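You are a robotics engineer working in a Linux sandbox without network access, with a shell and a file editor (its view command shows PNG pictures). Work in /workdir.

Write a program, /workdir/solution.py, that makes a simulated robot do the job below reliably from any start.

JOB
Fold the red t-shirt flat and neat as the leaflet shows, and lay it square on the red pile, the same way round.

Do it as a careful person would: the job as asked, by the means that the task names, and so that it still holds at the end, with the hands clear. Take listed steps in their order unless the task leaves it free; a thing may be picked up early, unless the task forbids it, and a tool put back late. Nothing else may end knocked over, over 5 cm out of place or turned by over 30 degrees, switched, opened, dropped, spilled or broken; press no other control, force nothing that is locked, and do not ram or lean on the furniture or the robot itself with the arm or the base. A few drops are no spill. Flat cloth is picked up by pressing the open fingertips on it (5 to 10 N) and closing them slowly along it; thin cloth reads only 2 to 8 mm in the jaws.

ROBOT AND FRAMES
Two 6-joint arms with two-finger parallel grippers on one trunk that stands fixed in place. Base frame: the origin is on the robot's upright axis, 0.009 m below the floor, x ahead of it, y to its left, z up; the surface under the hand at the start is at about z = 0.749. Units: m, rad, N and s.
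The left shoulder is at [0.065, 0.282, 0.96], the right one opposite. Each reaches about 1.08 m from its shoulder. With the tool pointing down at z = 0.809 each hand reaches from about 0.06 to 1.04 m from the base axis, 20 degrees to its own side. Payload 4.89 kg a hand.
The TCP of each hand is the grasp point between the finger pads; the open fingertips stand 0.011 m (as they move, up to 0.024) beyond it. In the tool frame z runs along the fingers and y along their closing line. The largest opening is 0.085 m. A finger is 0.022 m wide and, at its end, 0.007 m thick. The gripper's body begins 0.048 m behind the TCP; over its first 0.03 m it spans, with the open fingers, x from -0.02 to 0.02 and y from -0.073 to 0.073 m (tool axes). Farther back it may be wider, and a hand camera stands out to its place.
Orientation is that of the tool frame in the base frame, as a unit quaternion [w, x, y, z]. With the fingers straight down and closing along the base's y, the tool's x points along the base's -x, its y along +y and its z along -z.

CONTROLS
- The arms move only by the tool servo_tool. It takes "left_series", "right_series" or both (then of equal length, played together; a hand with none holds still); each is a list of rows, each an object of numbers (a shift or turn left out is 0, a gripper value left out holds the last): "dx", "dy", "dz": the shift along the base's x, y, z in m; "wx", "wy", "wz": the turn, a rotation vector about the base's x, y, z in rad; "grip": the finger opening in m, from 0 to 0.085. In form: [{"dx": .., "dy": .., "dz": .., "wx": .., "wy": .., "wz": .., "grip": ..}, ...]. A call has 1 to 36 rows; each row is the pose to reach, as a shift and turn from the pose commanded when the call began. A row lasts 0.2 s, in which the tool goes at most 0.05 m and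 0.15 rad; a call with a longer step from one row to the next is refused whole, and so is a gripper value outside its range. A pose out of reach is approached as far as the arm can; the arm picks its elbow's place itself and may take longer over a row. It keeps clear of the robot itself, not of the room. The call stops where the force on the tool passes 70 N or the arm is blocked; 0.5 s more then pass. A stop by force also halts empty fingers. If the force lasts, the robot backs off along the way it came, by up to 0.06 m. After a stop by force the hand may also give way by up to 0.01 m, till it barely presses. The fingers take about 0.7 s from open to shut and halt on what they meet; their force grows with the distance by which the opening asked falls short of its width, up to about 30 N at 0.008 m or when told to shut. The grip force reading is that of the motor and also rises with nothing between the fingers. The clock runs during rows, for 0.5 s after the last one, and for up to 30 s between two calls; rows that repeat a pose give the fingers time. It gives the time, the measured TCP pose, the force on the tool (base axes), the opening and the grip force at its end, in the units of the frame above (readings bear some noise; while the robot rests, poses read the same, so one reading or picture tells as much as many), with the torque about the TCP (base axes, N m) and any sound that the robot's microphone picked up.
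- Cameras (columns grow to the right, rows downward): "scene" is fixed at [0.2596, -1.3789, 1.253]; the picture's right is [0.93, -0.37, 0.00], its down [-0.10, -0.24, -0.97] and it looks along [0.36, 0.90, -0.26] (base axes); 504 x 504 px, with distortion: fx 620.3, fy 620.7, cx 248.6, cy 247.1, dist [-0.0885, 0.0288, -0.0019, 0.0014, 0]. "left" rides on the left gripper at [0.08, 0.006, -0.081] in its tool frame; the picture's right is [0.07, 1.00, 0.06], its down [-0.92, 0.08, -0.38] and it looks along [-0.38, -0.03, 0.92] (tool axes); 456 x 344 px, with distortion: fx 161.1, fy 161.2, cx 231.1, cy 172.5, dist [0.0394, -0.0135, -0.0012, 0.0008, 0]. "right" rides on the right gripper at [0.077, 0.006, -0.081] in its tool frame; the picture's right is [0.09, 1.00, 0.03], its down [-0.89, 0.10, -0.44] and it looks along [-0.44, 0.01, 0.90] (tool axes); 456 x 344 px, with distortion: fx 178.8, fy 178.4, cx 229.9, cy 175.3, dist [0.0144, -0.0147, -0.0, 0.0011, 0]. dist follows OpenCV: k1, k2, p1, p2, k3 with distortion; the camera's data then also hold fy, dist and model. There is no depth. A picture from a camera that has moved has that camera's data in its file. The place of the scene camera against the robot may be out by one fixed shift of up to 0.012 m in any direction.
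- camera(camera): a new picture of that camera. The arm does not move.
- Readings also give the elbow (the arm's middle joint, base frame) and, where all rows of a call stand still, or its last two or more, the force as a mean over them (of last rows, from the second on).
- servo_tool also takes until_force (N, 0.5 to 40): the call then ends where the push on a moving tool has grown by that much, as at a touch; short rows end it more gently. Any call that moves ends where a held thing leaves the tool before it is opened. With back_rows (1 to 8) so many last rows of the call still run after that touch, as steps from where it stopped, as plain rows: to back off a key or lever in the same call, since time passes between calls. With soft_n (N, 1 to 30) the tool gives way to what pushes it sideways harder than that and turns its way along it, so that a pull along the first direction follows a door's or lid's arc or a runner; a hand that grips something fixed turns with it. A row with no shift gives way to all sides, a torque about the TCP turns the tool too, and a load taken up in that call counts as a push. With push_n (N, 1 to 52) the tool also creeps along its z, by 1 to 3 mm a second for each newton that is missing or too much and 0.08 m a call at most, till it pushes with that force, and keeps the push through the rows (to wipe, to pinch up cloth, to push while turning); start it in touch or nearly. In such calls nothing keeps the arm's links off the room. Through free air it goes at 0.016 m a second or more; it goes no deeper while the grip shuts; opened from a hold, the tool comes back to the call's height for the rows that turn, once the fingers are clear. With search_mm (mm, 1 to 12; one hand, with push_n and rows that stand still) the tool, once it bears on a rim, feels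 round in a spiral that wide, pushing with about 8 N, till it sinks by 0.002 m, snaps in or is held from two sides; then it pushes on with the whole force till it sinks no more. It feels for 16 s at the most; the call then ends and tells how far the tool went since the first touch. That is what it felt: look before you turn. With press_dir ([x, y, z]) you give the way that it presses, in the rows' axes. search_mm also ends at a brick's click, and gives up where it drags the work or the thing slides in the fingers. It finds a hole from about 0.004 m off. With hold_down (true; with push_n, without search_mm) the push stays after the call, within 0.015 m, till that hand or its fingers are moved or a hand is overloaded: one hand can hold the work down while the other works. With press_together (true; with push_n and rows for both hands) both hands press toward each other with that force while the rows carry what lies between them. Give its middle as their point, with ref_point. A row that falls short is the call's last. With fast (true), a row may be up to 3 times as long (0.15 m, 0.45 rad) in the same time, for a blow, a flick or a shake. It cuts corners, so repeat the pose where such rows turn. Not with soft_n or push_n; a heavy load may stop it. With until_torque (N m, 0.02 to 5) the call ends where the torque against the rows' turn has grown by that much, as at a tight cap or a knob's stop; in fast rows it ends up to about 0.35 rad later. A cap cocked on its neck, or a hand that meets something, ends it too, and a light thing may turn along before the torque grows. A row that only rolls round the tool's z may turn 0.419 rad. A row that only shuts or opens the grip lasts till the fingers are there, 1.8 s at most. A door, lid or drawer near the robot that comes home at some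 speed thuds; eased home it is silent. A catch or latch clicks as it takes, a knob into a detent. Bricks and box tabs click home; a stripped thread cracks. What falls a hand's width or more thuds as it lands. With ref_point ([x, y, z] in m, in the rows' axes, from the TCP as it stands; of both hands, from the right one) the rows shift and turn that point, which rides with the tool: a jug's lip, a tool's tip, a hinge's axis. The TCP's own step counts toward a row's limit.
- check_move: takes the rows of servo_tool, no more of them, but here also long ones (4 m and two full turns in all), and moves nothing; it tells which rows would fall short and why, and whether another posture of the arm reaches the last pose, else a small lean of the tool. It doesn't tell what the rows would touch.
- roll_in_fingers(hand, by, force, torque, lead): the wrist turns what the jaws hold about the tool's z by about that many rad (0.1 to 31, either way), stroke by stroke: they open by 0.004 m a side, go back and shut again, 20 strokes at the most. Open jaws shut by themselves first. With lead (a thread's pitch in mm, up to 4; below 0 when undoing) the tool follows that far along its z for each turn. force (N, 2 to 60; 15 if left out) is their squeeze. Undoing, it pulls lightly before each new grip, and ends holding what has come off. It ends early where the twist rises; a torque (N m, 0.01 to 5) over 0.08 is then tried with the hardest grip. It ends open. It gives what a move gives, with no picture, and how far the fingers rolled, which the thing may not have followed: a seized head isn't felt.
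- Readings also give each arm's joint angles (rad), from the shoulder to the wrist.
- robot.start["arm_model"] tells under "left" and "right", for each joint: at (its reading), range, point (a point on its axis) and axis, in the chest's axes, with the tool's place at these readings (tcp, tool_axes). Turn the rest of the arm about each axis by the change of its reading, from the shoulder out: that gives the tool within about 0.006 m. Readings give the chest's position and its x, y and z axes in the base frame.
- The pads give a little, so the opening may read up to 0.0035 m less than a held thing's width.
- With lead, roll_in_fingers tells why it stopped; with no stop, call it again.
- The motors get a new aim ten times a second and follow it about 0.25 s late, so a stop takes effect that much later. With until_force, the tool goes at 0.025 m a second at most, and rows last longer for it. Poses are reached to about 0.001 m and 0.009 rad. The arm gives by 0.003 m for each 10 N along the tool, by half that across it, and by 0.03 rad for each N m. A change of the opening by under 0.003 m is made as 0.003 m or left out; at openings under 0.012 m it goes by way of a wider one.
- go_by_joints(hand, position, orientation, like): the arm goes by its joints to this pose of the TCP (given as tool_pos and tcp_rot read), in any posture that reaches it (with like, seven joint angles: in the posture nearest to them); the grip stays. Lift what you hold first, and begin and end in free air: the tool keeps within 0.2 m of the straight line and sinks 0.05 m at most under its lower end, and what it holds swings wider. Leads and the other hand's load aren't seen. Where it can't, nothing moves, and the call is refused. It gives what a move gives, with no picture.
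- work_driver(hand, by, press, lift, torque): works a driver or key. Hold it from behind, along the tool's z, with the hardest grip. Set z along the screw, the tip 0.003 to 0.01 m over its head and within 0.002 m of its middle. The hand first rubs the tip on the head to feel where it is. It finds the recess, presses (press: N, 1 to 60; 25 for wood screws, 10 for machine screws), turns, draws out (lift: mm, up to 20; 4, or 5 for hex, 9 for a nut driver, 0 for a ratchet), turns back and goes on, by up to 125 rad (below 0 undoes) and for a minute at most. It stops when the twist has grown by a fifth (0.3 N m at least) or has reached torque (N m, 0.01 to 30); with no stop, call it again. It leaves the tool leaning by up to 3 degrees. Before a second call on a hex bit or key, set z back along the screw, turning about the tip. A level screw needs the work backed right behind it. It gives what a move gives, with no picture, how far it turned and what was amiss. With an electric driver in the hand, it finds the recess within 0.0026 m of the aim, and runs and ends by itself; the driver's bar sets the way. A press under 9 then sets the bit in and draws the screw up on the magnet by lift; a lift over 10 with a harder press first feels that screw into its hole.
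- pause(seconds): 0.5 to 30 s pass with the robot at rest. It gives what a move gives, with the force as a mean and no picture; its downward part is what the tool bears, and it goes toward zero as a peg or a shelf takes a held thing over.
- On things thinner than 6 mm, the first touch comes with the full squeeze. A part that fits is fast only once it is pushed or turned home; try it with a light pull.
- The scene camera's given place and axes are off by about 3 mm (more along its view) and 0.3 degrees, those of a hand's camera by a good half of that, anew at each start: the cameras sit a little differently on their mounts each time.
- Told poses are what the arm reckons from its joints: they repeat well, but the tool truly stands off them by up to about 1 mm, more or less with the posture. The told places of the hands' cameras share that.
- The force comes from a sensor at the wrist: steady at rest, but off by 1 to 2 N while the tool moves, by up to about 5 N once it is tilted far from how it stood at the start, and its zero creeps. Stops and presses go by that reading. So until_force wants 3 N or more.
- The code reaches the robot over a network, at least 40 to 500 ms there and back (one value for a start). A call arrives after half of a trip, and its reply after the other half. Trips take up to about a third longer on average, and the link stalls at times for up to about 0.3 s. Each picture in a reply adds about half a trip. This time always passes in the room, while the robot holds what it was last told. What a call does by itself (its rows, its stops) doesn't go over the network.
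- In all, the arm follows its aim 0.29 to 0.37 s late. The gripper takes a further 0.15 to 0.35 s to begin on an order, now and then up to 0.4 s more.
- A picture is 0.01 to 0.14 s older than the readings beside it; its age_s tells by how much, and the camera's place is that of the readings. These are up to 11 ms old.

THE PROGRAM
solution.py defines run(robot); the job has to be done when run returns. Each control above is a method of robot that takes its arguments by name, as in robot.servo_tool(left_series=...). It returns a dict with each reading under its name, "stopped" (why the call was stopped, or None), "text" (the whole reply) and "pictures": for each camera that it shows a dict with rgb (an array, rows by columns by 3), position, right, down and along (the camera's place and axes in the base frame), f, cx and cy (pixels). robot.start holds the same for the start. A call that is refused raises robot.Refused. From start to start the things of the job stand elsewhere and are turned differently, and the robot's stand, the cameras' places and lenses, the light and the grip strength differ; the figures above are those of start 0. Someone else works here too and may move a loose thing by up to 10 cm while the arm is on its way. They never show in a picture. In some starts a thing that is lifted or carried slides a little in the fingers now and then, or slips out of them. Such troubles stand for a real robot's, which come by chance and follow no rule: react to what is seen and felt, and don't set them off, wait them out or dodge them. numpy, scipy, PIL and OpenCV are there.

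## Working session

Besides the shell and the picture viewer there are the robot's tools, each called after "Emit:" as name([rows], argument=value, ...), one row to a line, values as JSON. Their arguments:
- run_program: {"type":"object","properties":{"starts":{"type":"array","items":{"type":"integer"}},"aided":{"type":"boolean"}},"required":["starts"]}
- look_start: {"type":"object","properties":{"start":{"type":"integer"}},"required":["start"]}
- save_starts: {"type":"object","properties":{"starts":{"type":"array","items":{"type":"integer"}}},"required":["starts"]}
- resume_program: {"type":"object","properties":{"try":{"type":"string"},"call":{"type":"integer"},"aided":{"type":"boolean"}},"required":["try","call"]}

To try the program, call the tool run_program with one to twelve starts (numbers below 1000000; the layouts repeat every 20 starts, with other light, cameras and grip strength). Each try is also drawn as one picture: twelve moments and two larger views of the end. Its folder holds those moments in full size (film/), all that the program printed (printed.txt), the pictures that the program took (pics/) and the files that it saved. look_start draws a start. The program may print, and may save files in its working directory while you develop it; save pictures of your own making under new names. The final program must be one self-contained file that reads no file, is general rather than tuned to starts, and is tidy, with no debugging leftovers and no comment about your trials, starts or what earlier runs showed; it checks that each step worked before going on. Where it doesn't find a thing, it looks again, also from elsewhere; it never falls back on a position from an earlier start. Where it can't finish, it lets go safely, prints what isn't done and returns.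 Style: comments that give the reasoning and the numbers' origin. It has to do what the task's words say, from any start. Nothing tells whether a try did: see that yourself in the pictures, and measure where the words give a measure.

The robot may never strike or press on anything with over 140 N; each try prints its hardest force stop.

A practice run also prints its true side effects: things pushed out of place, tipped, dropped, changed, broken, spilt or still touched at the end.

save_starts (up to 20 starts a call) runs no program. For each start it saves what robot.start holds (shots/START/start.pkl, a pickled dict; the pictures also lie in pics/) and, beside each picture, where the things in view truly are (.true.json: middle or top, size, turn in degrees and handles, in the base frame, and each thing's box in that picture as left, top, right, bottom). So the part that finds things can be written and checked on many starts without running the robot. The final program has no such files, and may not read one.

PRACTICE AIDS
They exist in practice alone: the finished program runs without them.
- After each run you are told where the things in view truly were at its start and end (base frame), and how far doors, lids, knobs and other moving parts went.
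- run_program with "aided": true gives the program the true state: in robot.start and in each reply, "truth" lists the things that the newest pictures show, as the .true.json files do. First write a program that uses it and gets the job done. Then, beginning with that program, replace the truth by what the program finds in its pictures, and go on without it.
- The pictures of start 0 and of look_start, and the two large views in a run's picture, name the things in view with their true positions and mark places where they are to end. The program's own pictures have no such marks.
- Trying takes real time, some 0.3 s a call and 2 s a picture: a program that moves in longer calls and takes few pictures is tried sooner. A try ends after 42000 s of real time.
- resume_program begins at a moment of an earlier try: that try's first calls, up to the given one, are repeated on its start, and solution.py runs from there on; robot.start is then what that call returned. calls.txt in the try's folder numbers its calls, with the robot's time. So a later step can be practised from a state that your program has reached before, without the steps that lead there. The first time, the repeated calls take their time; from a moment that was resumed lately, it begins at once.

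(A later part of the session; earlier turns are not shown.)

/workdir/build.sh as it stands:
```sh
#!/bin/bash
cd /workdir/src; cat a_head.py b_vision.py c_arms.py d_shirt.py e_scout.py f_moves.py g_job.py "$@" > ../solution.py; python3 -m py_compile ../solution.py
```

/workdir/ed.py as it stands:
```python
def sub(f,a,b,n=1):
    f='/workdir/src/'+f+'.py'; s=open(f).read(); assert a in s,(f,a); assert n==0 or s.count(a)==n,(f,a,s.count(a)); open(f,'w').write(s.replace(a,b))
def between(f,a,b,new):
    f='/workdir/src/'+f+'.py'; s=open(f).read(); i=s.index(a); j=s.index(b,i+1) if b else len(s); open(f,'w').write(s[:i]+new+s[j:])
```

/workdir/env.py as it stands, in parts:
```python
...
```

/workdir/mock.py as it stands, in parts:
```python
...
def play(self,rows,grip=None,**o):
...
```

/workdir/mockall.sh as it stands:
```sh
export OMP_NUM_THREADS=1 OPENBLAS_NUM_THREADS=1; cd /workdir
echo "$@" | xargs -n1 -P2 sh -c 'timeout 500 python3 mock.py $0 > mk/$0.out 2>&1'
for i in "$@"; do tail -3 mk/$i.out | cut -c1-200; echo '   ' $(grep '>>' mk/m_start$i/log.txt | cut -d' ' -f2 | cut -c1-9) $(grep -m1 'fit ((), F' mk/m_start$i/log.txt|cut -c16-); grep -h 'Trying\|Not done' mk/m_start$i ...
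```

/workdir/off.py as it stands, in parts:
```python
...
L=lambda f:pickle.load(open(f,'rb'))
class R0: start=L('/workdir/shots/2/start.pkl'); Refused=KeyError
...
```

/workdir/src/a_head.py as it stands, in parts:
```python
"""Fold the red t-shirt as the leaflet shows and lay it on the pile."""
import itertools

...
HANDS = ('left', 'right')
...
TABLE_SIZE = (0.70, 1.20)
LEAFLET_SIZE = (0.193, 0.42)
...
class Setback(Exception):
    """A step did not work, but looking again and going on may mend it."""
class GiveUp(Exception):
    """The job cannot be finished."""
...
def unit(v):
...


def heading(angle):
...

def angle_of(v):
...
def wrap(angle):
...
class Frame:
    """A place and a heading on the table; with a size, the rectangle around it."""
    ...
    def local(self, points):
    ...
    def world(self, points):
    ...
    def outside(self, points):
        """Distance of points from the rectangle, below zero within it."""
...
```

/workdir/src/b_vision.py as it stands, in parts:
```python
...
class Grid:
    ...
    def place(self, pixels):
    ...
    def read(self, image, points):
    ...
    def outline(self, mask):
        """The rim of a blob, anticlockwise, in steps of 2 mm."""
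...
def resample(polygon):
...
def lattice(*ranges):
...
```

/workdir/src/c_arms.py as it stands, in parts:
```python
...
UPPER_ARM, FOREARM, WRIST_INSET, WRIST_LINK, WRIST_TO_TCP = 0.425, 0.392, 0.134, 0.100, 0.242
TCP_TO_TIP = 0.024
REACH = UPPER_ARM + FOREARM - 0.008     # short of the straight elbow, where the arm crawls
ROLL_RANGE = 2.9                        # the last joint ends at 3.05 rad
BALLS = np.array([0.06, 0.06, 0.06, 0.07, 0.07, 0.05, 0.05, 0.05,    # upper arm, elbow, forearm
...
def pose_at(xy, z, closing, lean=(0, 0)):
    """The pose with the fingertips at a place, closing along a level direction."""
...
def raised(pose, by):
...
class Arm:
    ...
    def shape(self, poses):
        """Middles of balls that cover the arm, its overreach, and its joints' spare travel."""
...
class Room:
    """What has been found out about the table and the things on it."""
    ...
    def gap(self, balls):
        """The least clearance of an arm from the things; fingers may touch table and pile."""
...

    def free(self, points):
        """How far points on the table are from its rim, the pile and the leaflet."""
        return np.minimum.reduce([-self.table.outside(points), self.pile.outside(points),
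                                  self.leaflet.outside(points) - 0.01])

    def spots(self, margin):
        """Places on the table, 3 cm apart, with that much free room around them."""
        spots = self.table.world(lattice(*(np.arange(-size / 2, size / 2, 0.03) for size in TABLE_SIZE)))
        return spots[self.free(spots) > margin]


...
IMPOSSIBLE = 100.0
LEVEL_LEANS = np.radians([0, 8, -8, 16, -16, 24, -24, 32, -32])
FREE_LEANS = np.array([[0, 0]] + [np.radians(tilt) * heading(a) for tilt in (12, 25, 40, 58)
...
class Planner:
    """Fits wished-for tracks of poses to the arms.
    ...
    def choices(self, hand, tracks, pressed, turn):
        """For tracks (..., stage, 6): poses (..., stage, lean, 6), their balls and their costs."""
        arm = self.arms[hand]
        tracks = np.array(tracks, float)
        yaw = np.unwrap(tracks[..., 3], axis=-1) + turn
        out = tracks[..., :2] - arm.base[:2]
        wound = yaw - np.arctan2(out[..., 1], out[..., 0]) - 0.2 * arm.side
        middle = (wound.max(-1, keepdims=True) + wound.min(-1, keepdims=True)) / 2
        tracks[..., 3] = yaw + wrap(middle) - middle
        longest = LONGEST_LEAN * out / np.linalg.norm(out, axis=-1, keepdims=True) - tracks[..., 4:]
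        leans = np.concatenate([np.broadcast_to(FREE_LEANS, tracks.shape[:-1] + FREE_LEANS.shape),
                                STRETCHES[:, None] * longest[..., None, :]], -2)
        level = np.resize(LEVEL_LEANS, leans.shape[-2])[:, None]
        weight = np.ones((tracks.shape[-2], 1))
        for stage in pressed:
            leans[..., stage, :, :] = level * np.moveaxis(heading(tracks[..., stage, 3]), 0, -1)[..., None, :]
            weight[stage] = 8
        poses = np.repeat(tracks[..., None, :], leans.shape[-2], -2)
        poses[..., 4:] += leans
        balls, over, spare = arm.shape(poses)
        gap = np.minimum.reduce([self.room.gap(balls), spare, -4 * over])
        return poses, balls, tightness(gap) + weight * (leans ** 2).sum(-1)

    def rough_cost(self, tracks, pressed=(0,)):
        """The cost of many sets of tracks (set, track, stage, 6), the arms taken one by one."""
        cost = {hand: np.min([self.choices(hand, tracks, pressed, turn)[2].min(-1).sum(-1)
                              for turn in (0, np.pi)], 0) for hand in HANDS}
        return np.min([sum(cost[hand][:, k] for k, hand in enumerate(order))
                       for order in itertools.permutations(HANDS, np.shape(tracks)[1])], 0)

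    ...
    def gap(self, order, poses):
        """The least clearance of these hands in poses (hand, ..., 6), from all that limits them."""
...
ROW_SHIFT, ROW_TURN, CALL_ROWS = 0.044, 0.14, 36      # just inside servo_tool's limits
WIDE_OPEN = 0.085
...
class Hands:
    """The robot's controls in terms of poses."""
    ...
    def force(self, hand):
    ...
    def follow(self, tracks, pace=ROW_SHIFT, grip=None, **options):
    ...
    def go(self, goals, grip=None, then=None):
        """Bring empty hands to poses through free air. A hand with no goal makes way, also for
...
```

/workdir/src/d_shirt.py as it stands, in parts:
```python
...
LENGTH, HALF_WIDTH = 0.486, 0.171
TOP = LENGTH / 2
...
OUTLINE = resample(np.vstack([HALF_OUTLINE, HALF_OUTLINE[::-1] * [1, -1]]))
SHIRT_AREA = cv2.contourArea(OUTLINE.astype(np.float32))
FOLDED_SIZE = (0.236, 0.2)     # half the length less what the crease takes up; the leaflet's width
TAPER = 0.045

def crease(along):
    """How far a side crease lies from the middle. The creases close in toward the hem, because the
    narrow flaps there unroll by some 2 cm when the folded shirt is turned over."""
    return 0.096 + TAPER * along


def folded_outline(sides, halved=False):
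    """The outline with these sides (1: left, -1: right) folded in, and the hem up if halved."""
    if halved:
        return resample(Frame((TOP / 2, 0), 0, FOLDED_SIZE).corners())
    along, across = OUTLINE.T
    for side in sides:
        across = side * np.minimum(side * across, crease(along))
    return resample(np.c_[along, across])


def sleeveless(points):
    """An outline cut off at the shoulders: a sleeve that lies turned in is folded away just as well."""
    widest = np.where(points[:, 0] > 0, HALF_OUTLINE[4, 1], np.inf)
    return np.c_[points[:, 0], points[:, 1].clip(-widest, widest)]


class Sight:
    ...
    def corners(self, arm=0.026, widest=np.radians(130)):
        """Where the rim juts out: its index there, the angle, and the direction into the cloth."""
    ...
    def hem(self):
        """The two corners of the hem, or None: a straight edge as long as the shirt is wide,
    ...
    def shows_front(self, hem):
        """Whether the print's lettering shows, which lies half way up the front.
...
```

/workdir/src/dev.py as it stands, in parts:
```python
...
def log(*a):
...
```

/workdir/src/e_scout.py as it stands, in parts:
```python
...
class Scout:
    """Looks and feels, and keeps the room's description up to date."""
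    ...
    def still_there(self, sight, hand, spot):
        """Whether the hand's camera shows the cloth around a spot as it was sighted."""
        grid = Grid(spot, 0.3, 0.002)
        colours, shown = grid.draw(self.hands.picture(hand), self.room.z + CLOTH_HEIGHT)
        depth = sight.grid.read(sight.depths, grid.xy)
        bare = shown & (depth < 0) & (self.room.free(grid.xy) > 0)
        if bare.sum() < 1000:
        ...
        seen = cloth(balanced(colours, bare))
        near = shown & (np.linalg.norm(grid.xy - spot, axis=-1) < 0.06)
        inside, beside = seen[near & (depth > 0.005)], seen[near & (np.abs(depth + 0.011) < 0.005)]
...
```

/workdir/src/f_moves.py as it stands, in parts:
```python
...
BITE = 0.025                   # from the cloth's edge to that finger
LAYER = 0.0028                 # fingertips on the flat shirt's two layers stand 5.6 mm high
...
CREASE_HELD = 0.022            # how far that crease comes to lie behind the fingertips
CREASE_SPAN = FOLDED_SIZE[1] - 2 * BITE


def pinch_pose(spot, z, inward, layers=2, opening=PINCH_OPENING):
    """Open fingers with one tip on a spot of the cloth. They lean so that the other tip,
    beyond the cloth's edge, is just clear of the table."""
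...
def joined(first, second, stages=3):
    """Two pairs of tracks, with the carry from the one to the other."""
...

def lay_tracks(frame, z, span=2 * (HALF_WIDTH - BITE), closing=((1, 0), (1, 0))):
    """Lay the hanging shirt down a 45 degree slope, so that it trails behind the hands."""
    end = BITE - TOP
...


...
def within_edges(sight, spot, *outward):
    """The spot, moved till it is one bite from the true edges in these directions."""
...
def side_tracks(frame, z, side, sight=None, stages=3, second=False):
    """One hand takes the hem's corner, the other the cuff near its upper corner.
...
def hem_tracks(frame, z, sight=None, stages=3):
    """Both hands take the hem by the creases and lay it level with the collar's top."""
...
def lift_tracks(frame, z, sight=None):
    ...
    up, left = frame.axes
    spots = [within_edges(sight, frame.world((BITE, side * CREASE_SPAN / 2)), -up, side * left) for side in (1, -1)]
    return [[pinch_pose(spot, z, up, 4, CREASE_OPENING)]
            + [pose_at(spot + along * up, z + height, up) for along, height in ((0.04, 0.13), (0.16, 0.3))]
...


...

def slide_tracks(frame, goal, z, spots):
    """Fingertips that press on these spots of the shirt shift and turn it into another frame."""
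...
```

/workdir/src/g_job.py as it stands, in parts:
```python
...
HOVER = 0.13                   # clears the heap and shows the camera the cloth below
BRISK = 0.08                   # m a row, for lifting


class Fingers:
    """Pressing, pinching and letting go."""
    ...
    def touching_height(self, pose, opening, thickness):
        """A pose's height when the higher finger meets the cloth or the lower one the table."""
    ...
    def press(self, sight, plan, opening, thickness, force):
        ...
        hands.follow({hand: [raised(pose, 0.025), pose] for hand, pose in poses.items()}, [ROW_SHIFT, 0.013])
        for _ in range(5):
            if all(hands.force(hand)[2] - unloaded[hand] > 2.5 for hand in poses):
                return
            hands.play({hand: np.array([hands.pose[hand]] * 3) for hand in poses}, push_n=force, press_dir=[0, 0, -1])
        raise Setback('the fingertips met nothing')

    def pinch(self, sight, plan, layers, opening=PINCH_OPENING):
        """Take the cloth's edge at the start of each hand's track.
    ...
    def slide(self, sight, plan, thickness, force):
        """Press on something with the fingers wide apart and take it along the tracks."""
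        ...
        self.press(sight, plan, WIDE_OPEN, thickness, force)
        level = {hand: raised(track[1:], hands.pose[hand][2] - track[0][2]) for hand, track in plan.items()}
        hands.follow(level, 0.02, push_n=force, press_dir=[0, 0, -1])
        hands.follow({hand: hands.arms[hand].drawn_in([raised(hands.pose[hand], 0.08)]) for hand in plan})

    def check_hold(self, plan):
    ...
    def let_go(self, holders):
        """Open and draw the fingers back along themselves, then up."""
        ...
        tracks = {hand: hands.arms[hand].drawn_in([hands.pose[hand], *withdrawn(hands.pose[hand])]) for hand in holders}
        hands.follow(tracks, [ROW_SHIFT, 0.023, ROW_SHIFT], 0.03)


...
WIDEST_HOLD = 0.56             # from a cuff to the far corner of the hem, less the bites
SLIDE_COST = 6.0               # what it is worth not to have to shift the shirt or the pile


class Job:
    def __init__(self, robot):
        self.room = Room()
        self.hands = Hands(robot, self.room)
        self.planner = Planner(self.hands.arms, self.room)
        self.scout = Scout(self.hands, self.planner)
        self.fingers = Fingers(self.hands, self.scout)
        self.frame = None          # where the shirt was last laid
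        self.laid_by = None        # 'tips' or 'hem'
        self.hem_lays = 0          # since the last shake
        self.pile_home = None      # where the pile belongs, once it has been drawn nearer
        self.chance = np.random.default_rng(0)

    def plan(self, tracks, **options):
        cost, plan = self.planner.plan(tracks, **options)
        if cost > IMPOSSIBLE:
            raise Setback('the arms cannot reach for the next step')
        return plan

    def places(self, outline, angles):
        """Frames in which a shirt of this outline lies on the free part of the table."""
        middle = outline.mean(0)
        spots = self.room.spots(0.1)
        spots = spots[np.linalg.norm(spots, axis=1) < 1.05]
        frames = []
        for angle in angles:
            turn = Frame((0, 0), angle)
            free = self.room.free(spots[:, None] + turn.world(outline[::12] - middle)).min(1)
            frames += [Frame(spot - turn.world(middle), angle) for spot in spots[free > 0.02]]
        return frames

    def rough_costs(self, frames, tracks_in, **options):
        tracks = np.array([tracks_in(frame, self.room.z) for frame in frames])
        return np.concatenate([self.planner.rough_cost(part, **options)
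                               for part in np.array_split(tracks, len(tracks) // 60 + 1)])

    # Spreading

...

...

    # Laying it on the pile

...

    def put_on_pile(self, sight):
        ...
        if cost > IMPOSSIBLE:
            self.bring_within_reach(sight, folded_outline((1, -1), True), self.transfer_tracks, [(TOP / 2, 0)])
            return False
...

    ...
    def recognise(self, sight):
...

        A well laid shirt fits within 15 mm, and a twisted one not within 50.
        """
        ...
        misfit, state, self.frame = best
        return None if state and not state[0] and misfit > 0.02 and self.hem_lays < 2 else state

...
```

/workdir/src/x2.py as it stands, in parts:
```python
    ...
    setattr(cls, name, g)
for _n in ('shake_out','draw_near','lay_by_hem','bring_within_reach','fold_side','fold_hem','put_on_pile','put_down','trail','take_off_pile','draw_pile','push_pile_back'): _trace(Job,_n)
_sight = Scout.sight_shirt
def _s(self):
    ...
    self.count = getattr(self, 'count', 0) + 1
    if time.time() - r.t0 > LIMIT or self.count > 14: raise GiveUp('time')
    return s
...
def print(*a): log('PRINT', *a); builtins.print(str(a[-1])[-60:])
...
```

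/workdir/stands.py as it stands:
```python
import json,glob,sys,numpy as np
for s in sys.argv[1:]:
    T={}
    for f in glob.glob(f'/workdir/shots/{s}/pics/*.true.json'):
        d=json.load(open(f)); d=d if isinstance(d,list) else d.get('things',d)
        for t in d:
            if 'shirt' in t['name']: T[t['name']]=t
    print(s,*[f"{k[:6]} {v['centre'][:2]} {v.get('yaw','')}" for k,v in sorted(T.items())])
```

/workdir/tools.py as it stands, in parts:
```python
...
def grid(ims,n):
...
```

```bash
cd /workdir && python3 - <<'E'
from ed import *
sub('d_shirt','TAPER = 0.045','TAPER = 0.028')
sub('d_shirt','return 0.096 + TAPER','return 0.0975 + TAPER')
between('d_shirt','    if halved:\n','def sleeveless','''    along, across = OUTLINE.T
    for side in sides:
        across = side * np.minimum(side * across, crease(along.clip(0) if halved else along))
    # The hem fills in a part of the shoulders' slope.
    return resample(np.c_[(along + 0.012).clip(0.004, TOP - 0.004) if halved else along, across])


''')
sub('g_job','misfit > 0.02 and','misfit > 0.026 and')
sub('g_job','A well laid shirt fits within 15 mm','A well laid shirt fits within 22 mm')
sub('f_moves','''    spots = [within_edges(sight, frame.world((BITE, side * CREASE_SPAN / 2)), -up, side * left) for side in (1, -1)]
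''','''    spots = [within_edges(sight, frame.world((BITE, side * CREASE_SPAN / 2)), -up, side * left) + 0.003 * up
             for side in (1, -1)]
''')
E
python3 - <<'E'
import pickle,glob
R=pickle.load(open('/workdir/rooms.pkl','rb'))
for f in glob.glob('/workdir/runs/027*/room.pkl'): R[int(f.split('start')[1].split('/')[0])]=pickle.load(open(f,'rb'))
pickle.dump(R,open('/workdir/rooms.pkl','wb'))
E
cat > t_far.py <<'E'
exec(open('/workdir/off.py').read())
LEVEL_LEANS=np.radians([0]+[s*a for a in (8,16,24,32,40,48,56,64) for s in(1,-1)])
OVER=float(sys.argv[1]); TURNS=eval(sys.argv[2])
for i in map(int,sys.argv[3:]):
    job=Job(R0); R=L('rooms.pkl')[i]; r=job.room; r.z=R['z']; r.table=Frame(*R['table'],TABLE_SIZE); r.leaflet=Frame(*R['leaflet'],LEAFLET_SIZE); r.pile=Frame(*R['pile'],(.23,.21)); r.pile_height=.06
    o=np.minimum(OUTLINE,[TOP-OVER-.02,1]); lay=lambda f,z:lay_tracks(f,z,closing=((0,-1),(0,1)))
    print('room',i)
    for a in range(0,360,15):
        fs=job.places(o,[np.radians(a)+r.table.angle]); fs=[f for f in fs if r.pile.outside(f.world(OUTLINE[::12])).min()>.02]
        if not fs: continue
        c=job.rough_costs(fs,lay,pressed=()); ks=[k for k in np.argsort(c) if c[k]<100]; ks=ks[::len(ks)//25+1]
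        res=[]
        for k in ks:
            l=job.planner.plan(lay(fs[k],r.z),pressed=())[0]
            if l<100: res.append((l,*[min(99,job.planner.plan(side_tracks(fs[k],r.z,s),turns=TURNS)[0]) for s in(1,-1)],*fs[k].centre,r.table.outside(fs[k].world(OUTLINE)).max()))
        if res: res=np.array(res); print('  ',a,len(res),res[res[:,:3].sum(1).argmin()].round(2),flush=True)
E
export OMP_NUM_THREADS=1 OPENBLAS_NUM_THREADS=1; (python3 t_far.py .09 "(0,.4,-.4)" 7 18 19 28 > /tmp/a & python3 t_far.py .09 "(0,.4,-.4)" 38 207 227 247 > /tmp/b; wait); cat /tmp/a /tmp/b
```

```text
room 7
   240 2 [ 5.92 99.    6.62  0.86 -0.26 -0.03]
   255 3 [ 4.46 99.    6.03  0.84 -0.29 -0.04]
   270 8 [ 3.56 99.    1.78  0.82 -0.28 -0.04]
   285 7 [ 4.16 99.    0.67  0.8  -0.26 -0.05]
room 18
room 19
   180 3 [ 6.76 99.   99.    0.87  0.07  0.09]
room 28
   75 2 [ 6.94  0.31 99.    0.81  0.03 -0.05]
   105 2 [ 6.72  0.74 99.    0.85  0.18 -0.04]
   120 5 [ 5.42  1.08 99.    0.85  0.21 -0.03]
   135 3 [ 4.26  1.92 99.    0.84  0.21 -0.04]
   150 10 [ 2.34  1.78 99.    0.81  0.17 -0.04]
   165 13 [1.66 1.14 9.31 0.75 0.01 0.03]
   180 24 [ 0.54  2.16  1.8   0.69 -0.02  0.09]
   195 8 [2.05 5.43 0.81 0.75 0.09 0.03]
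   270 2 [ 7.78 99.    0.87  0.83  0.23 -0.04]
room 38
   165 5 [ 4.93  3.34 99.    0.84  0.07  0.03]
   180 16 [2.5  3.3  6.47 0.78 0.06 0.09]
   195 5 [ 4.95 99.    3.31  0.84 -0.04  0.03]
room 207
   285 1 [ 5.37 99.    1.05  0.85 -0.21 -0.05]
room 227
   165 1 [10.38  1.   99.    0.82 -0.08  0.03]
   180 3 [ 3.68  0.85  3.42  0.73 -0.09  0.09]
room 247
```

```bash
cd /workdir && python3 stands.py $(ls shots | sort -n) > /tmp/st; wc -l /tmp/st; python3 - <<'E'
import re
for l in open('/tmp/st'):
    s=int(l.split()[0]); m=re.search(r'red t- \[(.*?), (.*?)\]',l); f=re.search(r'shirt  \[.*\] (\S+)',l)
    if not m or float(m[1])>.74 or s%20 in(7,19) or (f and abs(float(f[1])+90)>15): print(l.strip())
E
```

```text
110 /tmp/st
6 folded [0.665, -0.329] -104.0 red t- [0.746, 0.104]
7 folded [0.542, -0.577] -115.0 red t- [0.853, -0.213]
18 folded [0.482, -0.322] -143.0 red t- [0.912, -0.069]  shirt  [0.745, -0.518] -137.0
19 folded [0.893, -0.518] -76.0 red t- [0.982, 0.034]
27 folded [0.542, -0.577] -115.0 red t- [0.853, -0.213]
38 folded [0.794, -0.546] -98.0 red t- [0.919, -0.062]
39 folded [0.595, -0.582] -78.0 red t- [0.674, -0.035]
201 red t- [0.964, 0.011]  shirt  [0.679, 0.375] 99.0
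207 folded [0.606, -0.501] -115.0 red t- [0.917, -0.137]
219 red t- [0.982, 0.033]
223 folded [0.779, -0.507] -80.0 red t- [0.813, -0.036]
226 folded [0.665, -0.329] -104.0 red t- [0.746, 0.104]
227 folded [0.6, -0.43] -115.0 red t- [0.911, -0.066]  shirt  [0.816, -0.642] -128.0
238 red t- [0.919, -0.062]
239 folded [0.59, -0.592] -75.0 red t- [0.674, -0.036]
241 red t- [0.964, 0.011]  shirt  [0.679, 0.375] 99.0
247 folded [0.729, -0.277] -115.0 red t- [1.04, 0.087]  shirt  [0.945, -0.489] -128.0
258 red t- [0.919, -0.062]
259 folded [0.595, -0.582] -78.0 red t- [0.674, -0.036]  shirt  [0.912, -0.603] -90.0
303 red t- [0.813, -0.036]
307 folded [0.6, -0.43] -115.0 red t- [0.911, -0.066]  shirt  [0.816, -0.642] -128.0
319 red t- [0.982, 0.033]
1019 folded [0.595, -0.582] -78.0 red t- [0.674, -0.036]  shirt  [0.912, -0.603] -90.0
```

```bash
cd /workdir && grep -h ' slide ' runs/027*/log.txt | grep -v '0\.8[3-9][0-9]*\] F' | cut -c1-150; python3 - <<'E'
from ed import *
sub('c_arms','LEVEL_LEANS = np.radians([0, 8, -8, 16, -16, 24, -24, 32, -32])','LEVEL_LEANS = np.radians(sorted(range(-64, 65, 8), key=abs))')
sub('c_arms','''        weight = np.ones((tracks.shape[-2], 1))
''','''        weight, on_table = np.ones((tracks.shape[-2], 1)), np.ones(leans.shape[:-1])
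''')
sub('c_arms','''            weight[stage] = 8
''','''            weight[stage] = 8
            on_table[..., stage, :] = -4 * self.room.table.outside(tracks[..., stage, None, :])
''')
sub('c_arms','''        gap = np.minimum.reduce([self.room.gap(balls), spare, -4 * over])
        return poses''','''        gap = np.minimum.reduce([self.room.gap(balls), spare, -4 * over, on_table])
        return poses''')
between('c_arms','    def rough_cost(','    def plan(','''    def alone(self, hand, tracks, pressed=(0,), turns=(0,)):
        """The cost of many tracks (..., stage, 6) for an arm, if the other were not there."""
        return np.min([self.choices(hand, tracks, pressed, turn + half)[2].min(-1).sum(-1) + 3 * turn ** 2
                       for turn in turns for half in (0, np.pi)], 0)

    def rough_cost(self, tracks, **options):
        """The cost of many sets of tracks (set, track, stage, 6), the arms taken one by one."""
        cost = {hand: self.alone(hand, tracks, **options) for hand in HANDS}
        return np.min([sum(cost[hand][:, k] for k, hand in enumerate(order))
                       for order in itertools.permutations(HANDS, np.shape(tracks)[1])], 0)

''')
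between('c_arms','    def free(self','    def spots(','''    def clear(self, points):
        """How far points on the table are from the pile and the leaflet."""
        return np.minimum(self.pile.outside(points), self.leaflet.outside(points) - 0.01)

    def free(self, points):
        """How far they are from those and from the table's rim."""
        return np.minimum(-self.table.outside(points), self.clear(points))

''')
between('e_scout','        near = shown &',None,'''        far = np.linalg.norm(grid.xy - spot, axis=-1)
        inside, beside = (seen[part][np.argsort(far[part])[:400]]
                          for part in (shown & (depth > 0.005), bare & (np.abs(depth + 0.011) < 0.005)))
        log('still', inside.mean().round(2), beside.sum() / max(beside.size, 1))
        # High folds hide some of the table beside the rim, so that test is the milder one.
        return inside.sum() >= 0.9 * inside.size and beside.sum() <= 0.8 * beside.size
''')
between('f_moves','def slide_tracks',None,'''def on_the_way(frame, goal, shares, pivot=(0, 0)):
    """Frames between two, the pivot going straight and the rest turning about it."""
    turn, start, end = wrap(goal.angle - frame.angle), frame.world(pivot), goal.world(pivot)
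    frames = [Frame(start + share * (end - start), frame.angle + share * turn) for share in shares]
    return [Frame(at.world(np.negative(pivot)), at.angle) for at in frames]


def slide_track(frames, z, spot=(0, 0), closing=np.pi / 2):
    """Fingertips that press on a spot of a thing, and shift and turn with it through these frames."""
    return [pose_at(at.world(spot), z + 0.005, heading(at.angle + closing)) for at in frames]
''')
E
grep -n "slide_tracks" src/*.py | cut -c1-120; cat t_pile.py | head -30
```

```text
#112 [1107 t=274.7 +2.3] slide r:[0.645 -0.376 0.803] F[1.9 -4.2 9.1] w0.0858 g3.0 
#119 [1200 t=253.1 +2.3] slide l:[0.562 0.127 0.762] F[-0.7 -1.3 4.8] w0.086 g1.8 r:[0.742 -0.06 0.762] F[0.1 0.8 4.8] w0.0851 g0.1 
#133 [1313 t=291.0 +2.3] slide l:[0.557 0.255 0.762] F[0.5 -1.8 4.4] w0.086 g1.6 r:[0.686 0.028 0.762] F[0.8 -2.1 3.7] w0.0851 g0.5 
#164 [1598 t=356.5 +2.4] slide l:[0.603 0.191 0.768] F[-0.6 1.8 4.7] w0.0851 g1.6 
#65 [860 t=199.1 +2.7] slide l:[0.67 0.22 0.751] F[-2.0 -1.2 3.9] w0.0852 g0.3 r:[0.739 -0.01 0.753] F[-1.4 0.0 4.6] w0.0852 g1.7 
#113 [1558 t=361.3 +3.4] slide l:[0.613 0.243 0.752] F[1.3 -1.3 4.3] w0.0852 g2.1 r:[0.746 0.043 0.75] F[0.2 -0.9 5.2] w0.0857 g2.1 
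#114 [1572 t=362.7 +1.4] slide l:[0.612 0.243 0.829] F[-0.8 -1.3 -1.4] w0.0848 g0.0 r:[0.745 0.043 0.828] F[0.3 0.7 -0.6] w0.0848 g0.0 
#193 [2359 t=587.3 +3.4] slide l:[0.658 0.165 0.753] F[1.9 0.3 5.6] w0.086 g1.9 r:[0.664 -0.094 0.752] F[-0.9 1.8 5.7] w0.086 g1.2 
#97 [1161 t=263.4 +3.7] slide l:[0.596 0.063 0.756] F[1.2 0.7 5.3] w0.0855 g0.9 r:[0.5 -0.178 0.76] F[-0.1 1.0 5.3] w0.0852 g0.0 
#125 [1386 t=328.4 +1.7] slide r:[0.528 -0.499 0.81] F[1.4 -1.1 7.6] w0.0855 g0.6 
#168 [1970 t=463.2 +3.3] slide l:[0.512 0.213 0.752] F[0.2 -2.0 5.2] w0.086 g2.1 r:[0.757 0.129 0.751] F[0.7 2.0 4.8] w0.0851 g0.5 
src/g_job.py:298:        plan, goal = self.best_plan(candidates, lambda goal: slide_tracks(frame, goal, z, spots),
src/g_job.py:372:        plan, goal = self.best_plan(candidates, lambda goal: slide_tracks(pile, goal, top, [(0, 0)]),
src/x7.py:6:    plan = job.plan(slide_tracks(f, goal, job.room.z, spots), pressed=range(5), turns=(0, 0.7, -0.7))
exec(open('/workdir/env.py').read())
T=L('truths.pkl')
for k in T:
    if 'folded red t-shirt' not in T[k] or 'red t-shirt' not in T[k]: continue
    p=max(T[k]['folded red t-shirt'],key=lambda t:t['centre'][2]); pile=Frame(p['centre'][:2],np.radians(p['yaw']+90),(.23,.21))
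    r=Room(); r.z=p['centre'][2]-.053; pl=Planner(arms,r); out=[]
    far=max(arms.values(),key=lambda a:np.linalg.norm(a.base[:2]-pile.centre))
    for d in (0,.035,.07,.1,.14,.18,.22):
        c,plan=pl.plan(pile_tracks(Frame(pile.centre+d*unit(far.base[:2]-pile.centre),pile.angle),r.z+.06),pressed=())
        out.append(' --    ' if c>100 else f"{c:.1f}/{np.degrees(max(np.linalg.norm(t[:,4:],axis=1).max() for t in plan.values())):.0f}")
        if c<1: break
    print(k,pile.centre,round(np.degrees(wrap(pile.angle))),round(np.linalg.norm(far.base[:2]-pile.centre),2),*out)
```

```bash
cd /workdir && python3 - <<'E'
from ed import *
sub('g_job','''        for _ in range(5):
            if all(hands.force(hand)[2] - unloaded[hand] > 2.5 for hand in poses):
                return
            hands.play({hand: np.array([hands.pose[hand]] * 3) for hand in poses}, push_n=force, press_dir=[0, 0, -1])
''','''        for rows in (3, 3, 5, 8, 12, 20):
            if all(hands.force(hand)[2] - unloaded[hand] > 2.5 for hand in poses):
                return
            hands.play({hand: np.array([hands.pose[hand]] * rows) for hand in poses}, push_n=force, press_dir=DOWN)
''')
sub('g_job','press_dir=[0, 0, -1]','press_dir=DOWN',0)
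sub('g_job',"BRISK = 0.08                   # m a row, for lifting\n","BRISK = 0.08                   # m a row, for lifting\nDOWN = [0, 0, -1]\n")
sub('g_job','''        level = {hand: raised(track[1:], hands.pose[hand][2] - track[0][2]) for hand, track in plan.items()}
        hands.follow(level, 0.02,''','''        level = {}
        for hand, track in plan.items():
            heights = np.array([self.touching_height(pose, WIDE_OPEN, thickness) for pose in track])
            level[hand] = np.c_[track[:, :2], hands.pose[hand][2] + heights - heights[0], track[:, 3:]][1:]
        hands.follow(level, 0.02,''')
sub('g_job','''        hands.follow(tracks, [ROW_SHIFT, 0.023, ROW_SHIFT], 0.03)
''','''        hands.follow(tracks, [ROW_SHIFT, 0.023, ROW_SHIFT], np.clip(max(map(hands.width, holders)), 0.03, WIDE_OPEN))
''')
between('g_job','SLIDE_COST = 6.0','    # Laying it on the pile','''SLIDE_COST = 6.0               # what it is worth not to have to shift the shirt or the pile
# Cloth slides on the table with a third of its load, so a third of the shirt could hang over
# the rim before it slips off. This much is a fifth.
OVERHANG = 0.1
LONGEST_PUSH = 0.22            # flat cloth buckles when 0.27 m of it are pushed ahead of the fingers
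ASKEW = (0, 0.4, -0.4)         # how far a corner may be pinched off its best line, in rad


class Job:
    def __init__(self, robot):
        self.room = Room()
        self.hands = Hands(robot, self.room)
        self.planner = Planner(self.hands.arms, self.room)
        self.scout = Scout(self.hands, self.planner)
        self.fingers = Fingers(self.hands, self.scout)
        self.frame = None          # where the shirt was last laid
        self.laid_by = None        # 'tips' or 'hem'
        self.hem_lays = 0          # since the last shake
        self.fetches = 0           # slides since the shirt was last lifted
        self.pile_home = None      # where the pile belongs, once it has been drawn nearer
        self.chance = np.random.default_rng(0)

    # Searching

    def plan(self, tracks, **options):
        cost, plan = self.planner.plan(tracks, **options)
        if cost > IMPOSSIBLE:
            raise Setback('the arms cannot reach for the next step')
        return plan

    def headings(self, degrees):
        return self.room.table.angle + np.radians(np.arange(0, 360, degrees))

    def fits(self, rims):
        """Whether cloth with these rims (..., point, 2) stays on the table and off the other things."""
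        return (self.room.clear(rims).min(-1) > 0.015) & (self.room.table.outside(rims).max(-1) < OVERHANG)

    def places(self, outline, angles):
        """Frames in which a shirt of this outline has room, and the cost of a narrow fit in each."""
        middle = outline.mean(0)
        spots = self.room.spots(0.08)
        spots = spots[np.linalg.norm(spots, axis=1) < 1.05]
        frames = []
        for angle in angles:
            turn = Frame((0, 0), angle)
            roomy = self.fits(spots[:, None] + turn.world(outline[::12] - middle))
            frames += [Frame(spot - turn.world(middle), angle) for spot in spots[roomy]]
        free = np.array([self.room.free(frame.world(outline[::12])).min() for frame in frames])
        return np.array(frames), np.interp(free, (-OVERHANG, 0.015, 0.05), (12, 0.7, 0))

    def rough_costs(self, frames, tracks_in, **options):
        """The rough cost of a step in each frame. Most are ruled out by the arms' length alone."""
        tracks = np.array([tracks_in(frame, self.room.z) for frame in frames])
        costs = np.full(len(frames), 10 * IMPOSSIBLE)
        near = np.flatnonzero(self.planner.at_arms_length(tracks)) if len(frames) else []
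        for first in range(0, len(near), 60):
            costs[near[first:first + 60]] = self.planner.rough_cost(tracks[near[first:first + 60]], **options)
        return costs

    def best_plan(self, options, tracks_of, tries=25, **settings):
        """Of options given as (rough cost, further cost, option), the cheapest that can be planned:
        its whole cost, the plan and the option."""
        best = (IMPOSSIBLE, None, None)
        for count, (rough, further, option) in enumerate(sorted(options, key=lambda o: o[0] + o[1])):
            if rough + further >= best[0] or count > tries * (1 if best[1] else 20):
                break
            cost, plan = self.planner.plan(tracks_of(option), **settings)
            if cost + further < best[0]:
                best = (cost + further, plan, option)
        return best

    # Sliding

    def slide_plan(self, outline, frames):
        """How to press on a shirt so that it follows these frames without buckling, or None."""
        z, rim = self.room.z, outline[::8]
        passed = np.array([frame.world(rim) for frame in frames])
        if self.room.clear(passed[1:]).min() < -0.01 or self.room.table.outside(passed[1:]).max() > OVERHANG + 0.02:
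            return None
        settings = dict(pressed=range(len(frames)))
        closings = np.radians([90, 45, 135, 0])
        if np.linalg.norm(rim - rim.mean(0), axis=1).max() < 0.18:
            return self.best_plan([(0, 0, closing) for closing in closings],
                                  lambda closing: [slide_track(frames, z, rim.mean(0), closing)], **settings)[1]
        spots = rim.mean(0) + lattice(*[np.arange(-0.28, 0.29, 0.04)] * 2).reshape(-1, 2)
        spots = spots[[cv2.pointPolygonTest(rim.astype(np.float32), tuple(spot), True) > 0.05 for spot in spots]]
        if len(spots) < 2:
            return None
        tracks = np.array([[slide_track(frames, z, spot, closing) for closing in closings] for spot in spots])
        left, right = (self.planner.alone(hand, tracks, **settings) for hand in HANDS)
        # For each spot and bit of the rim: how far that is pushed ahead of it, or borne along beside it.
        way = angle_of((frames[2].local(passed[3]) - frames[2].local(passed[1])).T)
        ahead, aside = (((rim - spots[:, None]) * heading(angle).T).sum(-1) for angle in (way, way + np.pi / 2))
        burdens = np.maximum(ahead, 0.7 * np.abs(aside))
        options = []
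        for k, j in itertools.permutations(range(len(spots)), 2):
            burden = np.minimum(burdens[k], burdens[j]).max()
            if burden < LONGEST_PUSH and np.linalg.norm(spots[k] - spots[j]) > 0.15:
                options.append((left[k].min() + right[j].min(), 40 * burden + 5 * (spots[j] - spots[k]) @ frames[2].axes[:, 1],
                                [tracks[k, left[k].argmin()], tracks[j, right[j].argmin()]]))
        return self.best_plan(options, lambda pair: pair, tries=4, **settings)[1]

    def bring_within_reach(self, sight, frame, outline, step):
        """Slide the shirt toward a place where a step can be done. Its new frame, or None."""
        z, pivot = self.room.z, outline.mean(0)
        goals = []
        for turn in np.radians(sorted(range(-175, 176, 14), key=abs)):
            if len(goals) > 2 and abs(turn) > min(goal[0] for goal in goals):
                break
            places, costs = self.places(outline, [frame.angle + turn])
            costs += [abs(turn) + 8 * np.linalg.norm(place.world(pivot) - frame.world(pivot)) for place in places]
            found = self.best_plan(zip(self.rough_costs(places, step), costs, places), lambda place: step(place, z), tries=5)
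            if found[1]:
                goals.append(found)
        goals.sort(key=lambda goal: goal[0])
        for some in (goals[:3], goals[3:]):
            for share, (_, _, goal) in itertools.product((1, 0.6, 0.35, 0.2), some):
                frames = on_the_way(frame, goal, np.linspace(0, share, 5), pivot)
                plan = self.slide_plan(outline, frames)
                if plan:
                    log('slide', share, frame.centre, np.degrees(frame.angle).round(), goal.centre, np.degrees(goal.angle).round())
                    self.fingers.slide(sight, plan, LAYER * min(2 * SHIRT_AREA / sight.area, 8), 5)
                    self.scout.shirt_at = frames[-1].world(pivot)
                    return frames[-1]
        return None

    # Spreading

    def fetch(self, sight, step):
        """Slide a shirt that is not yet in order, if a few slides have not been spent on that already.

        `step` gets the frame that takes points of the table to where their cloth would then be.
        """
        self.fetches += 1
        moved = self.fetches < 5 and self.bring_within_reach(sight, Frame((0, 0), 0), sight.rim, step)
        if moved and self.frame:
            self.frame = Frame(moved.world(self.frame.centre), self.frame.angle + moved.angle)
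        return bool(moved)

    def tips(self, sight):
        """Pairs of places to take a crumpled shirt by, best first: sharp corners far apart.

        A corner beside the print is part of the chest, not of a cuff or the hem. What hung
        lowest in the last shake is a true end of the shirt, and taking it brings a new shape.
        """
        found = []
        for k, angle, inward in sight.corners(widest=np.radians(148)):
            on_chest = (np.linalg.norm(sight.pizza - sight.rim[k], axis=1) < 0.045).sum() > 20
            found.append((sight.rim[k] + 1.2 * BITE * inward, inward, 0.05 * angle + 0.1 * on_chest))
        pairs = [[np.array(part) for part in zip(*pair)] for pair in itertools.combinations(found, 2)]

        def dislike(pair):
            spots, _, flaws = pair
            hung = self.frame.local(spots)[:, 0].max() + self.chance.uniform(0, 0.06) if self.laid_by == 'tips' else 0
            return flaws.sum() - np.linalg.norm(spots[0] - spots[1]) - hung

        return [pair[:2] for pair in sorted(pairs, key=dislike)]

    def lift(self, sight, plan, layers, frame, by):
        """Pinch the shirt and carry it to where it hangs free, ready to be laid out in a frame."""
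        self.fingers.pinch(sight, plan, layers)
        self.frame, self.laid_by, self.fetches, self.scout.shirt_at = frame, by, 0, frame.centre
        self.hands.follow({hand: track[1:5] for hand, track in plan.items()}, [0.02, BRISK, BRISK, BRISK])
        self.fingers.check_hold(plan)

    def shake_out(self, sight):
        """Take two tips, pull the cloth taut between them and lay it down again."""
        hands, z = self.hands, self.room.z
        frames, further = self.places(OUTLINE * [-1, 1], self.headings(15))
        rough = self.rough_costs(frames, lambda frame, z: lay_tracks(frame, z, WIDEST_HOLD), pressed=())
        frames, further, rough = (part[rough < IMPOSSIBLE] for part in (frames, further, rough))
        # What trails some 0.3 m behind the hands is to be taken next.
        further += np.minimum(20, self.rough_costs(frames, lambda frame, z: take_tracks(
            frame, z, [(0.08, 0.17), (0.08, -0.17)], [(-1, 0)] * 2)))
        # It should also hang over the table, in case it slips, and have room to turn out wide.
        further += [20 * np.maximum(0.08 - self.room.free(frame.world([(-0.1, 0.3), (-0.1, -0.3), (TOP + 0.06, 0)])), 0).sum()
                    + 2 * abs(frame.axes[1] @ unit(frame.centre)) for frame in frames]
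        for rank, (spots, inward) in enumerate(self.tips(sight)[:6]):
            take = take_tracks(UNMOVED, z, spots, inward)
            if self.planner.plan(take, turns=ASKEW)[0] > IMPOSSIBLE:
                if rank == 0 and self.fetch(sight, lambda moved, z: take_tracks(moved, z, spots, inward)):
                    return
                continue
            span = max(np.linalg.norm(spots[0] - spots[1]) - 0.02, 0.33)
            options = [(cost, more + 0.5 * abs(wrap(frame.angle + order * np.pi / 2 - angle_of(spots[0] - spots[1]))),
                        (frame, order)) for cost, more, frame in zip(rough, further, frames) for order in (1, -1)]
            _, plan, option = self.best_plan(options, lambda option: np.concatenate([
                joined(take[::option[1]], lay_tracks(option[0], z, span, FROM_SIDES), 2)[:, :5],
                lay_tracks(option[0], z, WIDEST_HOLD, FROM_SIDES)], 1), turns=ASKEW)
            if plan:
                break
        else:
            return self.hang_from_one_hand(sight)
        self.hem_lays = 0
        self.lift(sight, plan, 3, option[0], 'tips')
        hands.follow({hand: track[5:6] for hand, track in plan.items()}, 0.005, until_force=4)
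        # The cloth takes about 130 N a metre, so 24 mm less leaves 1 N of pull.
        span = np.linalg.norm((hands.pose['left'] - hands.pose['right'])[:2]) - 0.024
        tracks = np.array(lay_tracks(self.frame, z, span))
        tracks[..., 3] = [track[5:, 3] for track in plan.values()]
        hands.follow(self.plan(tracks, pressed=(), orders=[tuple(plan)], held=True))
        self.fingers.let_go(plan)

    def hang_from_one_hand(self, sight):
        """For a shirt that two hands cannot take."""
        options = [(0, angle, take_tracks(UNMOVED, self.room.z, [sight.rim[k] + 1.2 * BITE * inward], [inward]))
                   for k, angle, inward in sight.corners(widest=np.radians(170))]
        plan = self.best_plan(options, lambda tracks: tracks, turns=ASKEW)[1]
        if not plan:
            raise GiveUp('the shirt is out of reach')
        self.fingers.pinch(sight, plan, 3)
        self.trail(*plan)

    def trail(self, hand):
        """Lay a shirt that hangs from one hand down at length, where both its ends can be taken."""
        z = self.room.z
        frames, further = self.places(resample(Frame((0, 0), 0, (0.64, 0.24)).corners()), self.headings(30))
        further += np.minimum(20, self.rough_costs(frames, lambda frame, z: take_tracks(
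            frame, z, [(TOP, 0), (-TOP, 0)], [(-1, 0), (1, 0)])))
        _, plan, frame = self.best_plan([(0, cost, frame) for cost, frame in zip(further, frames)],
                                        lambda frame: lay_tracks(frame, z, 0)[:1], tries=100, pressed=(), orders=[(hand,)])
        if not plan:
            raise GiveUp('there is no place within reach to lay the shirt down')
        self.laid_by, self.hem_lays, self.fetches, self.scout.shirt_at = None, 0, 0, frame.centre
        self.hands.go({hand: plan[hand][0]}, None, plan)
        self.hands.follow({hand: plan[hand][1:]})
        self.fingers.let_go(plan)

    def folding_places(self, angles):
        """Options for laying the shirt by its hem, with what the steps that follow would cost there."""
        z = self.room.z
        frames, narrow = self.places(OUTLINE, angles)
        rough = self.rough_costs(frames, lay_tracks, pressed=())
        frames, narrow, rough = (part[rough < IMPOSSIBLE] for part in (frames, narrow, rough))
        # With the collar pointing the pile's way, the arms would cross in turning the shirt over.
        narrow += [SLIDE_COST * (frame.axes[0] @ self.room.pile.axes[0] > 0.15) for frame in frames]
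        steps = [lambda frame, z: side_tracks(frame, z, 1), lambda frame, z: side_tracks(frame, z, -1),
                 hem_tracks, lift_tracks]
        # A step that is out of reach costs a slide, which suits the shirt less while it lies open.
        most = SLIDE_COST * np.array([4, 4, 1, 1])
        costs = np.minimum(np.transpose([self.rough_costs(frames, step) for step in steps]), most)
        # The rough costs ignore the other arm, so the promising places are planned in full.
        least = np.inf
        for k in np.argsort(rough + narrow + costs.sum(1)):
            if rough[k] + narrow[k] + costs[k].sum() < least + 1.5:
                costs[k] = np.minimum([self.planner.plan(step(frames[k], z))[0] for step in steps], most)
                least = min(least, rough[k] + narrow[k] + costs[k].sum())
        return list(zip(rough, narrow + costs.sum(1), frames))

    def lay_by_hem(self, sight, hem):
        """Take the hem's corners, let the shirt hang and lay it face down."""
        z = self.room.z
        lying = Frame(hem.mean(0), angle_of(hem[1] - hem[0]) + np.pi / 2)
        up, left = lying.axes
        spots = np.array([within_edges(sight, corner + BITE * (up - side * left), side * left, -up)
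                          for corner, side in zip(hem, (1, -1))])
        way = -1 if sight.shows_front(lying) else 1

        def tracks(frame, inward, moved=UNMOVED):
            return joined(take_tracks(moved, z, spots, inward @ lying.axes)[::way],
                          lay_tracks(frame, z, closing=inward * [way, 1]), 2)

        handy = [angle for angle in self.headings(15) if way * up @ heading(angle) > -0.3]
        # A corner that is taken from its side can be reached further off, but lies less smooth afterwards.
        options = [(rough, further + extra + 1 - way * up @ frame.axes[0], (frame, inward))
                   for rough, further, frame in self.folding_places(handy)
                   for extra, inward in ((0, FROM_HEM), (2, FROM_SIDES))]
        _, plan, option = self.best_plan(options, lambda option: tracks(*option))
        if plan:
            self.hem_lays += 1
            self.lift(sight, plan, 2, option[0], 'hem')
            self.hands.follow({hand: track[5:] for hand, track in plan.items()})
            return self.fingers.let_go(plan)
        frame = self.best_plan(self.folding_places(self.headings(15)), lambda frame: lay_tracks(frame, z), pressed=())[2]
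        if not frame:
            raise GiveUp('too little of the table is within reach to spread the shirt')
        if not self.fetch(sight, lambda moved, z: tracks(frame, FROM_SIDES, moved)[:, :5]):
            self.shake_out(sight)

    # Folding

    def slide_for(self, sight, state, *steps):
        """Slide the shirt, folded as far as `state` says, toward where one of these steps can be done."""
        for step in steps:
            frame = self.bring_within_reach(sight, self.frame, folded_outline(*state), step)
            if frame:
                self.frame = frame
                return
        raise GiveUp('the shirt cannot be brought within reach for the next step')

    def fold(self, sight, plan, layers):
        self.fingers.pinch(sight, plan, layers)
        try:
            self.hands.follow({hand: track[1:] for hand, track in plan.items()}, 0.035)
            self.fingers.check_hold(plan)
        except Setback:
            # Taking back what is still held leaves the shirt as it lay.
            self.hands.follow({hand: track[1::-1] for hand, track in plan.items()}, 0.035)
            raise
        self.fingers.let_go(plan)

    def fold_side(self, sight, done):
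        sides = [side for side in (1, -1) if side not in done]
        plan = self.best_plan([(0, 0, side) for side in sides], lambda side: side_tracks(
            self.frame, self.room.z, side, sight, 7, bool(done)), turns=ASKEW)[1]
        if plan:
            self.fold(sight, plan, 2)
        else:
            self.slide_for(sight, (done, False), *(functools.partial(side_tracks, side=side) for side in sides))

    def fold_hem(self, sight):
        cost, plan = self.planner.plan(hem_tracks(self.frame, self.room.z, sight, 7))
        if cost < IMPOSSIBLE and self.room.table.outside(self.frame.world((TOP, 0))) < 0:
            self.fold(sight, plan, 4)
        else:
            self.slide_for(sight, ((1, -1), False), hem_tracks)

''')
sub('a_head','import itertools','import functools\nimport itertools')
sub('g_job',"self.bring_within_reach(sight, folded_outline((1, -1), True), self.transfer_tracks, [(TOP / 2, 0)])","self.slide_for(sight, ((1, -1), True), self.transfer_tracks)")
sub('g_job','''        plan, goal = self.best_plan(candidates, lambda goal: slide_tracks(pile, goal, top, [(0, 0)]),
                                    pressed=range(5), turns=(0, 0.7, -0.7))''','''        _, plan, goal = self.best_plan(candidates, lambda goal: [slide_track(on_the_way(pile, goal, (0, 0.5, 1)), top)],
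                                       pressed=range(3), turns=(0, 0.7, -0.7))''')
sub('c_arms','''    def alone(self''','''    def at_arms_length(self, tracks):
        """Which of many sets of tracks (set, track, stage, 6) stay within the arms' full length."""
        near = {hand: np.linalg.norm(tracks[..., :3] - arm.base, axis=-1).max(-1) < FULL_LENGTH
                for hand, arm in self.arms.items()}
        return np.any([np.all([near[hand][:, k] for k, hand in enumerate(order)], 0)
                       for order in itertools.permutations(HANDS, tracks.shape[1])], 0)

    def alone(self''')
sub('c_arms','ROLL_RANGE = 2.9 ','FULL_LENGTH = np.hypot(REACH + np.hypot(WRIST_TO_TCP + TCP_TO_TIP, WRIST_LINK), WRIST_INSET)\nROLL_RANGE = 2.9 ')
sub('f_moves','def lay_tracks(frame, z, span=2 * (HALF_WIDTH - BITE), closing=((1, 0), (1, 0))):','''def take_tracks(frame, z, spots, inward):
    """Pinch the cloth's edge at these spots and raise it a little."""
    return [[pinch_pose(spot, z, into), pose_at(spot, z + 0.04, into)]
            for spot, into in zip(frame.world(spots), inward @ frame.axes)]


def lay_tracks(frame, z, span=2 * (HALF_WIDTH - BITE) + 0.005, closing=FROM_HEM):''')
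sub('f_moves','CREASE_SPAN = FOLDED_SIZE[1] - 2 * BITE\n','''CREASE_SPAN = FOLDED_SIZE[1] - 2 * BITE
FROM_HEM = np.array([(1, 0), (1, 0)])       # the ways in which two pinches sweep the cloth
FROM_SIDES = np.array([(0, -1), (0, 1)])
UNMOVED = Frame((0, 0), 0)
''')
sub('x2',"'draw_near',","'hang_from_one_hand','fetch',")
E
./build.sh dev.py x2.py; sed -i 's/self.count > 14/self.count > 22/' src/x2.py; ./build.sh dev.py x2.py; time ./mockall.sh 2 28 38 223
```

```text
room 2 sim 204 awake 76 cpu 109 on pile [-0.123 -0.104] [0.118 0.103]
    shake_out lay_by_he fold_side fold_side fold_hem put_on_pi 0.007 [0.543 0.007] 208.9
    shake_out lay_by_he lay_by_he shake_out lay_by_he lay_by_he shake_out lay_by_he lay_by_he shake_out lay_by_he lay_by_he shake_out lay_by_he lay_by_he shake_out lay_by_he lay_by_he shake_out lay_by_he lay_by_he 0.038 [0.707 0.008] 180.4
room 38 sim 468 awake 177 cpu 190 on pile [-0.169  0.311] [0.063 0.578]
    shake_out lay_by_he lay_by_he shake_out lay_by_he lay_by_he shake_out lay_by_he fetch bring_wit lay_by_he fold_side bring_wit fold_side fold_side bring_wit fold_side fold_hem bring_wit fold_hem put_on_pi draw_pile 0.068 [ 0.765 -0.057] 177.9
      1 Not done the pile is out of reach for two hands
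room 223 sim 227 awake 72 cpu 100 on pile [-0.076  0.349] [0.156 0.612]
    shake_out lay_by_he fold_side fold_side fold_hem bring_wit fold_hem put_on_pi draw_pile put_down put_down put_on_pi draw_pile put_down 0.011 [0.726 0.147] 196.1
      1 Not done fails
      2 Trying again: a hand fell short by 0.112 m
      2 Trying again: a move was refused: row 5 too long 0.0629483915600709 0.0
real	8m20.086s
user	14m25.430s
sys	0m19.319s
```

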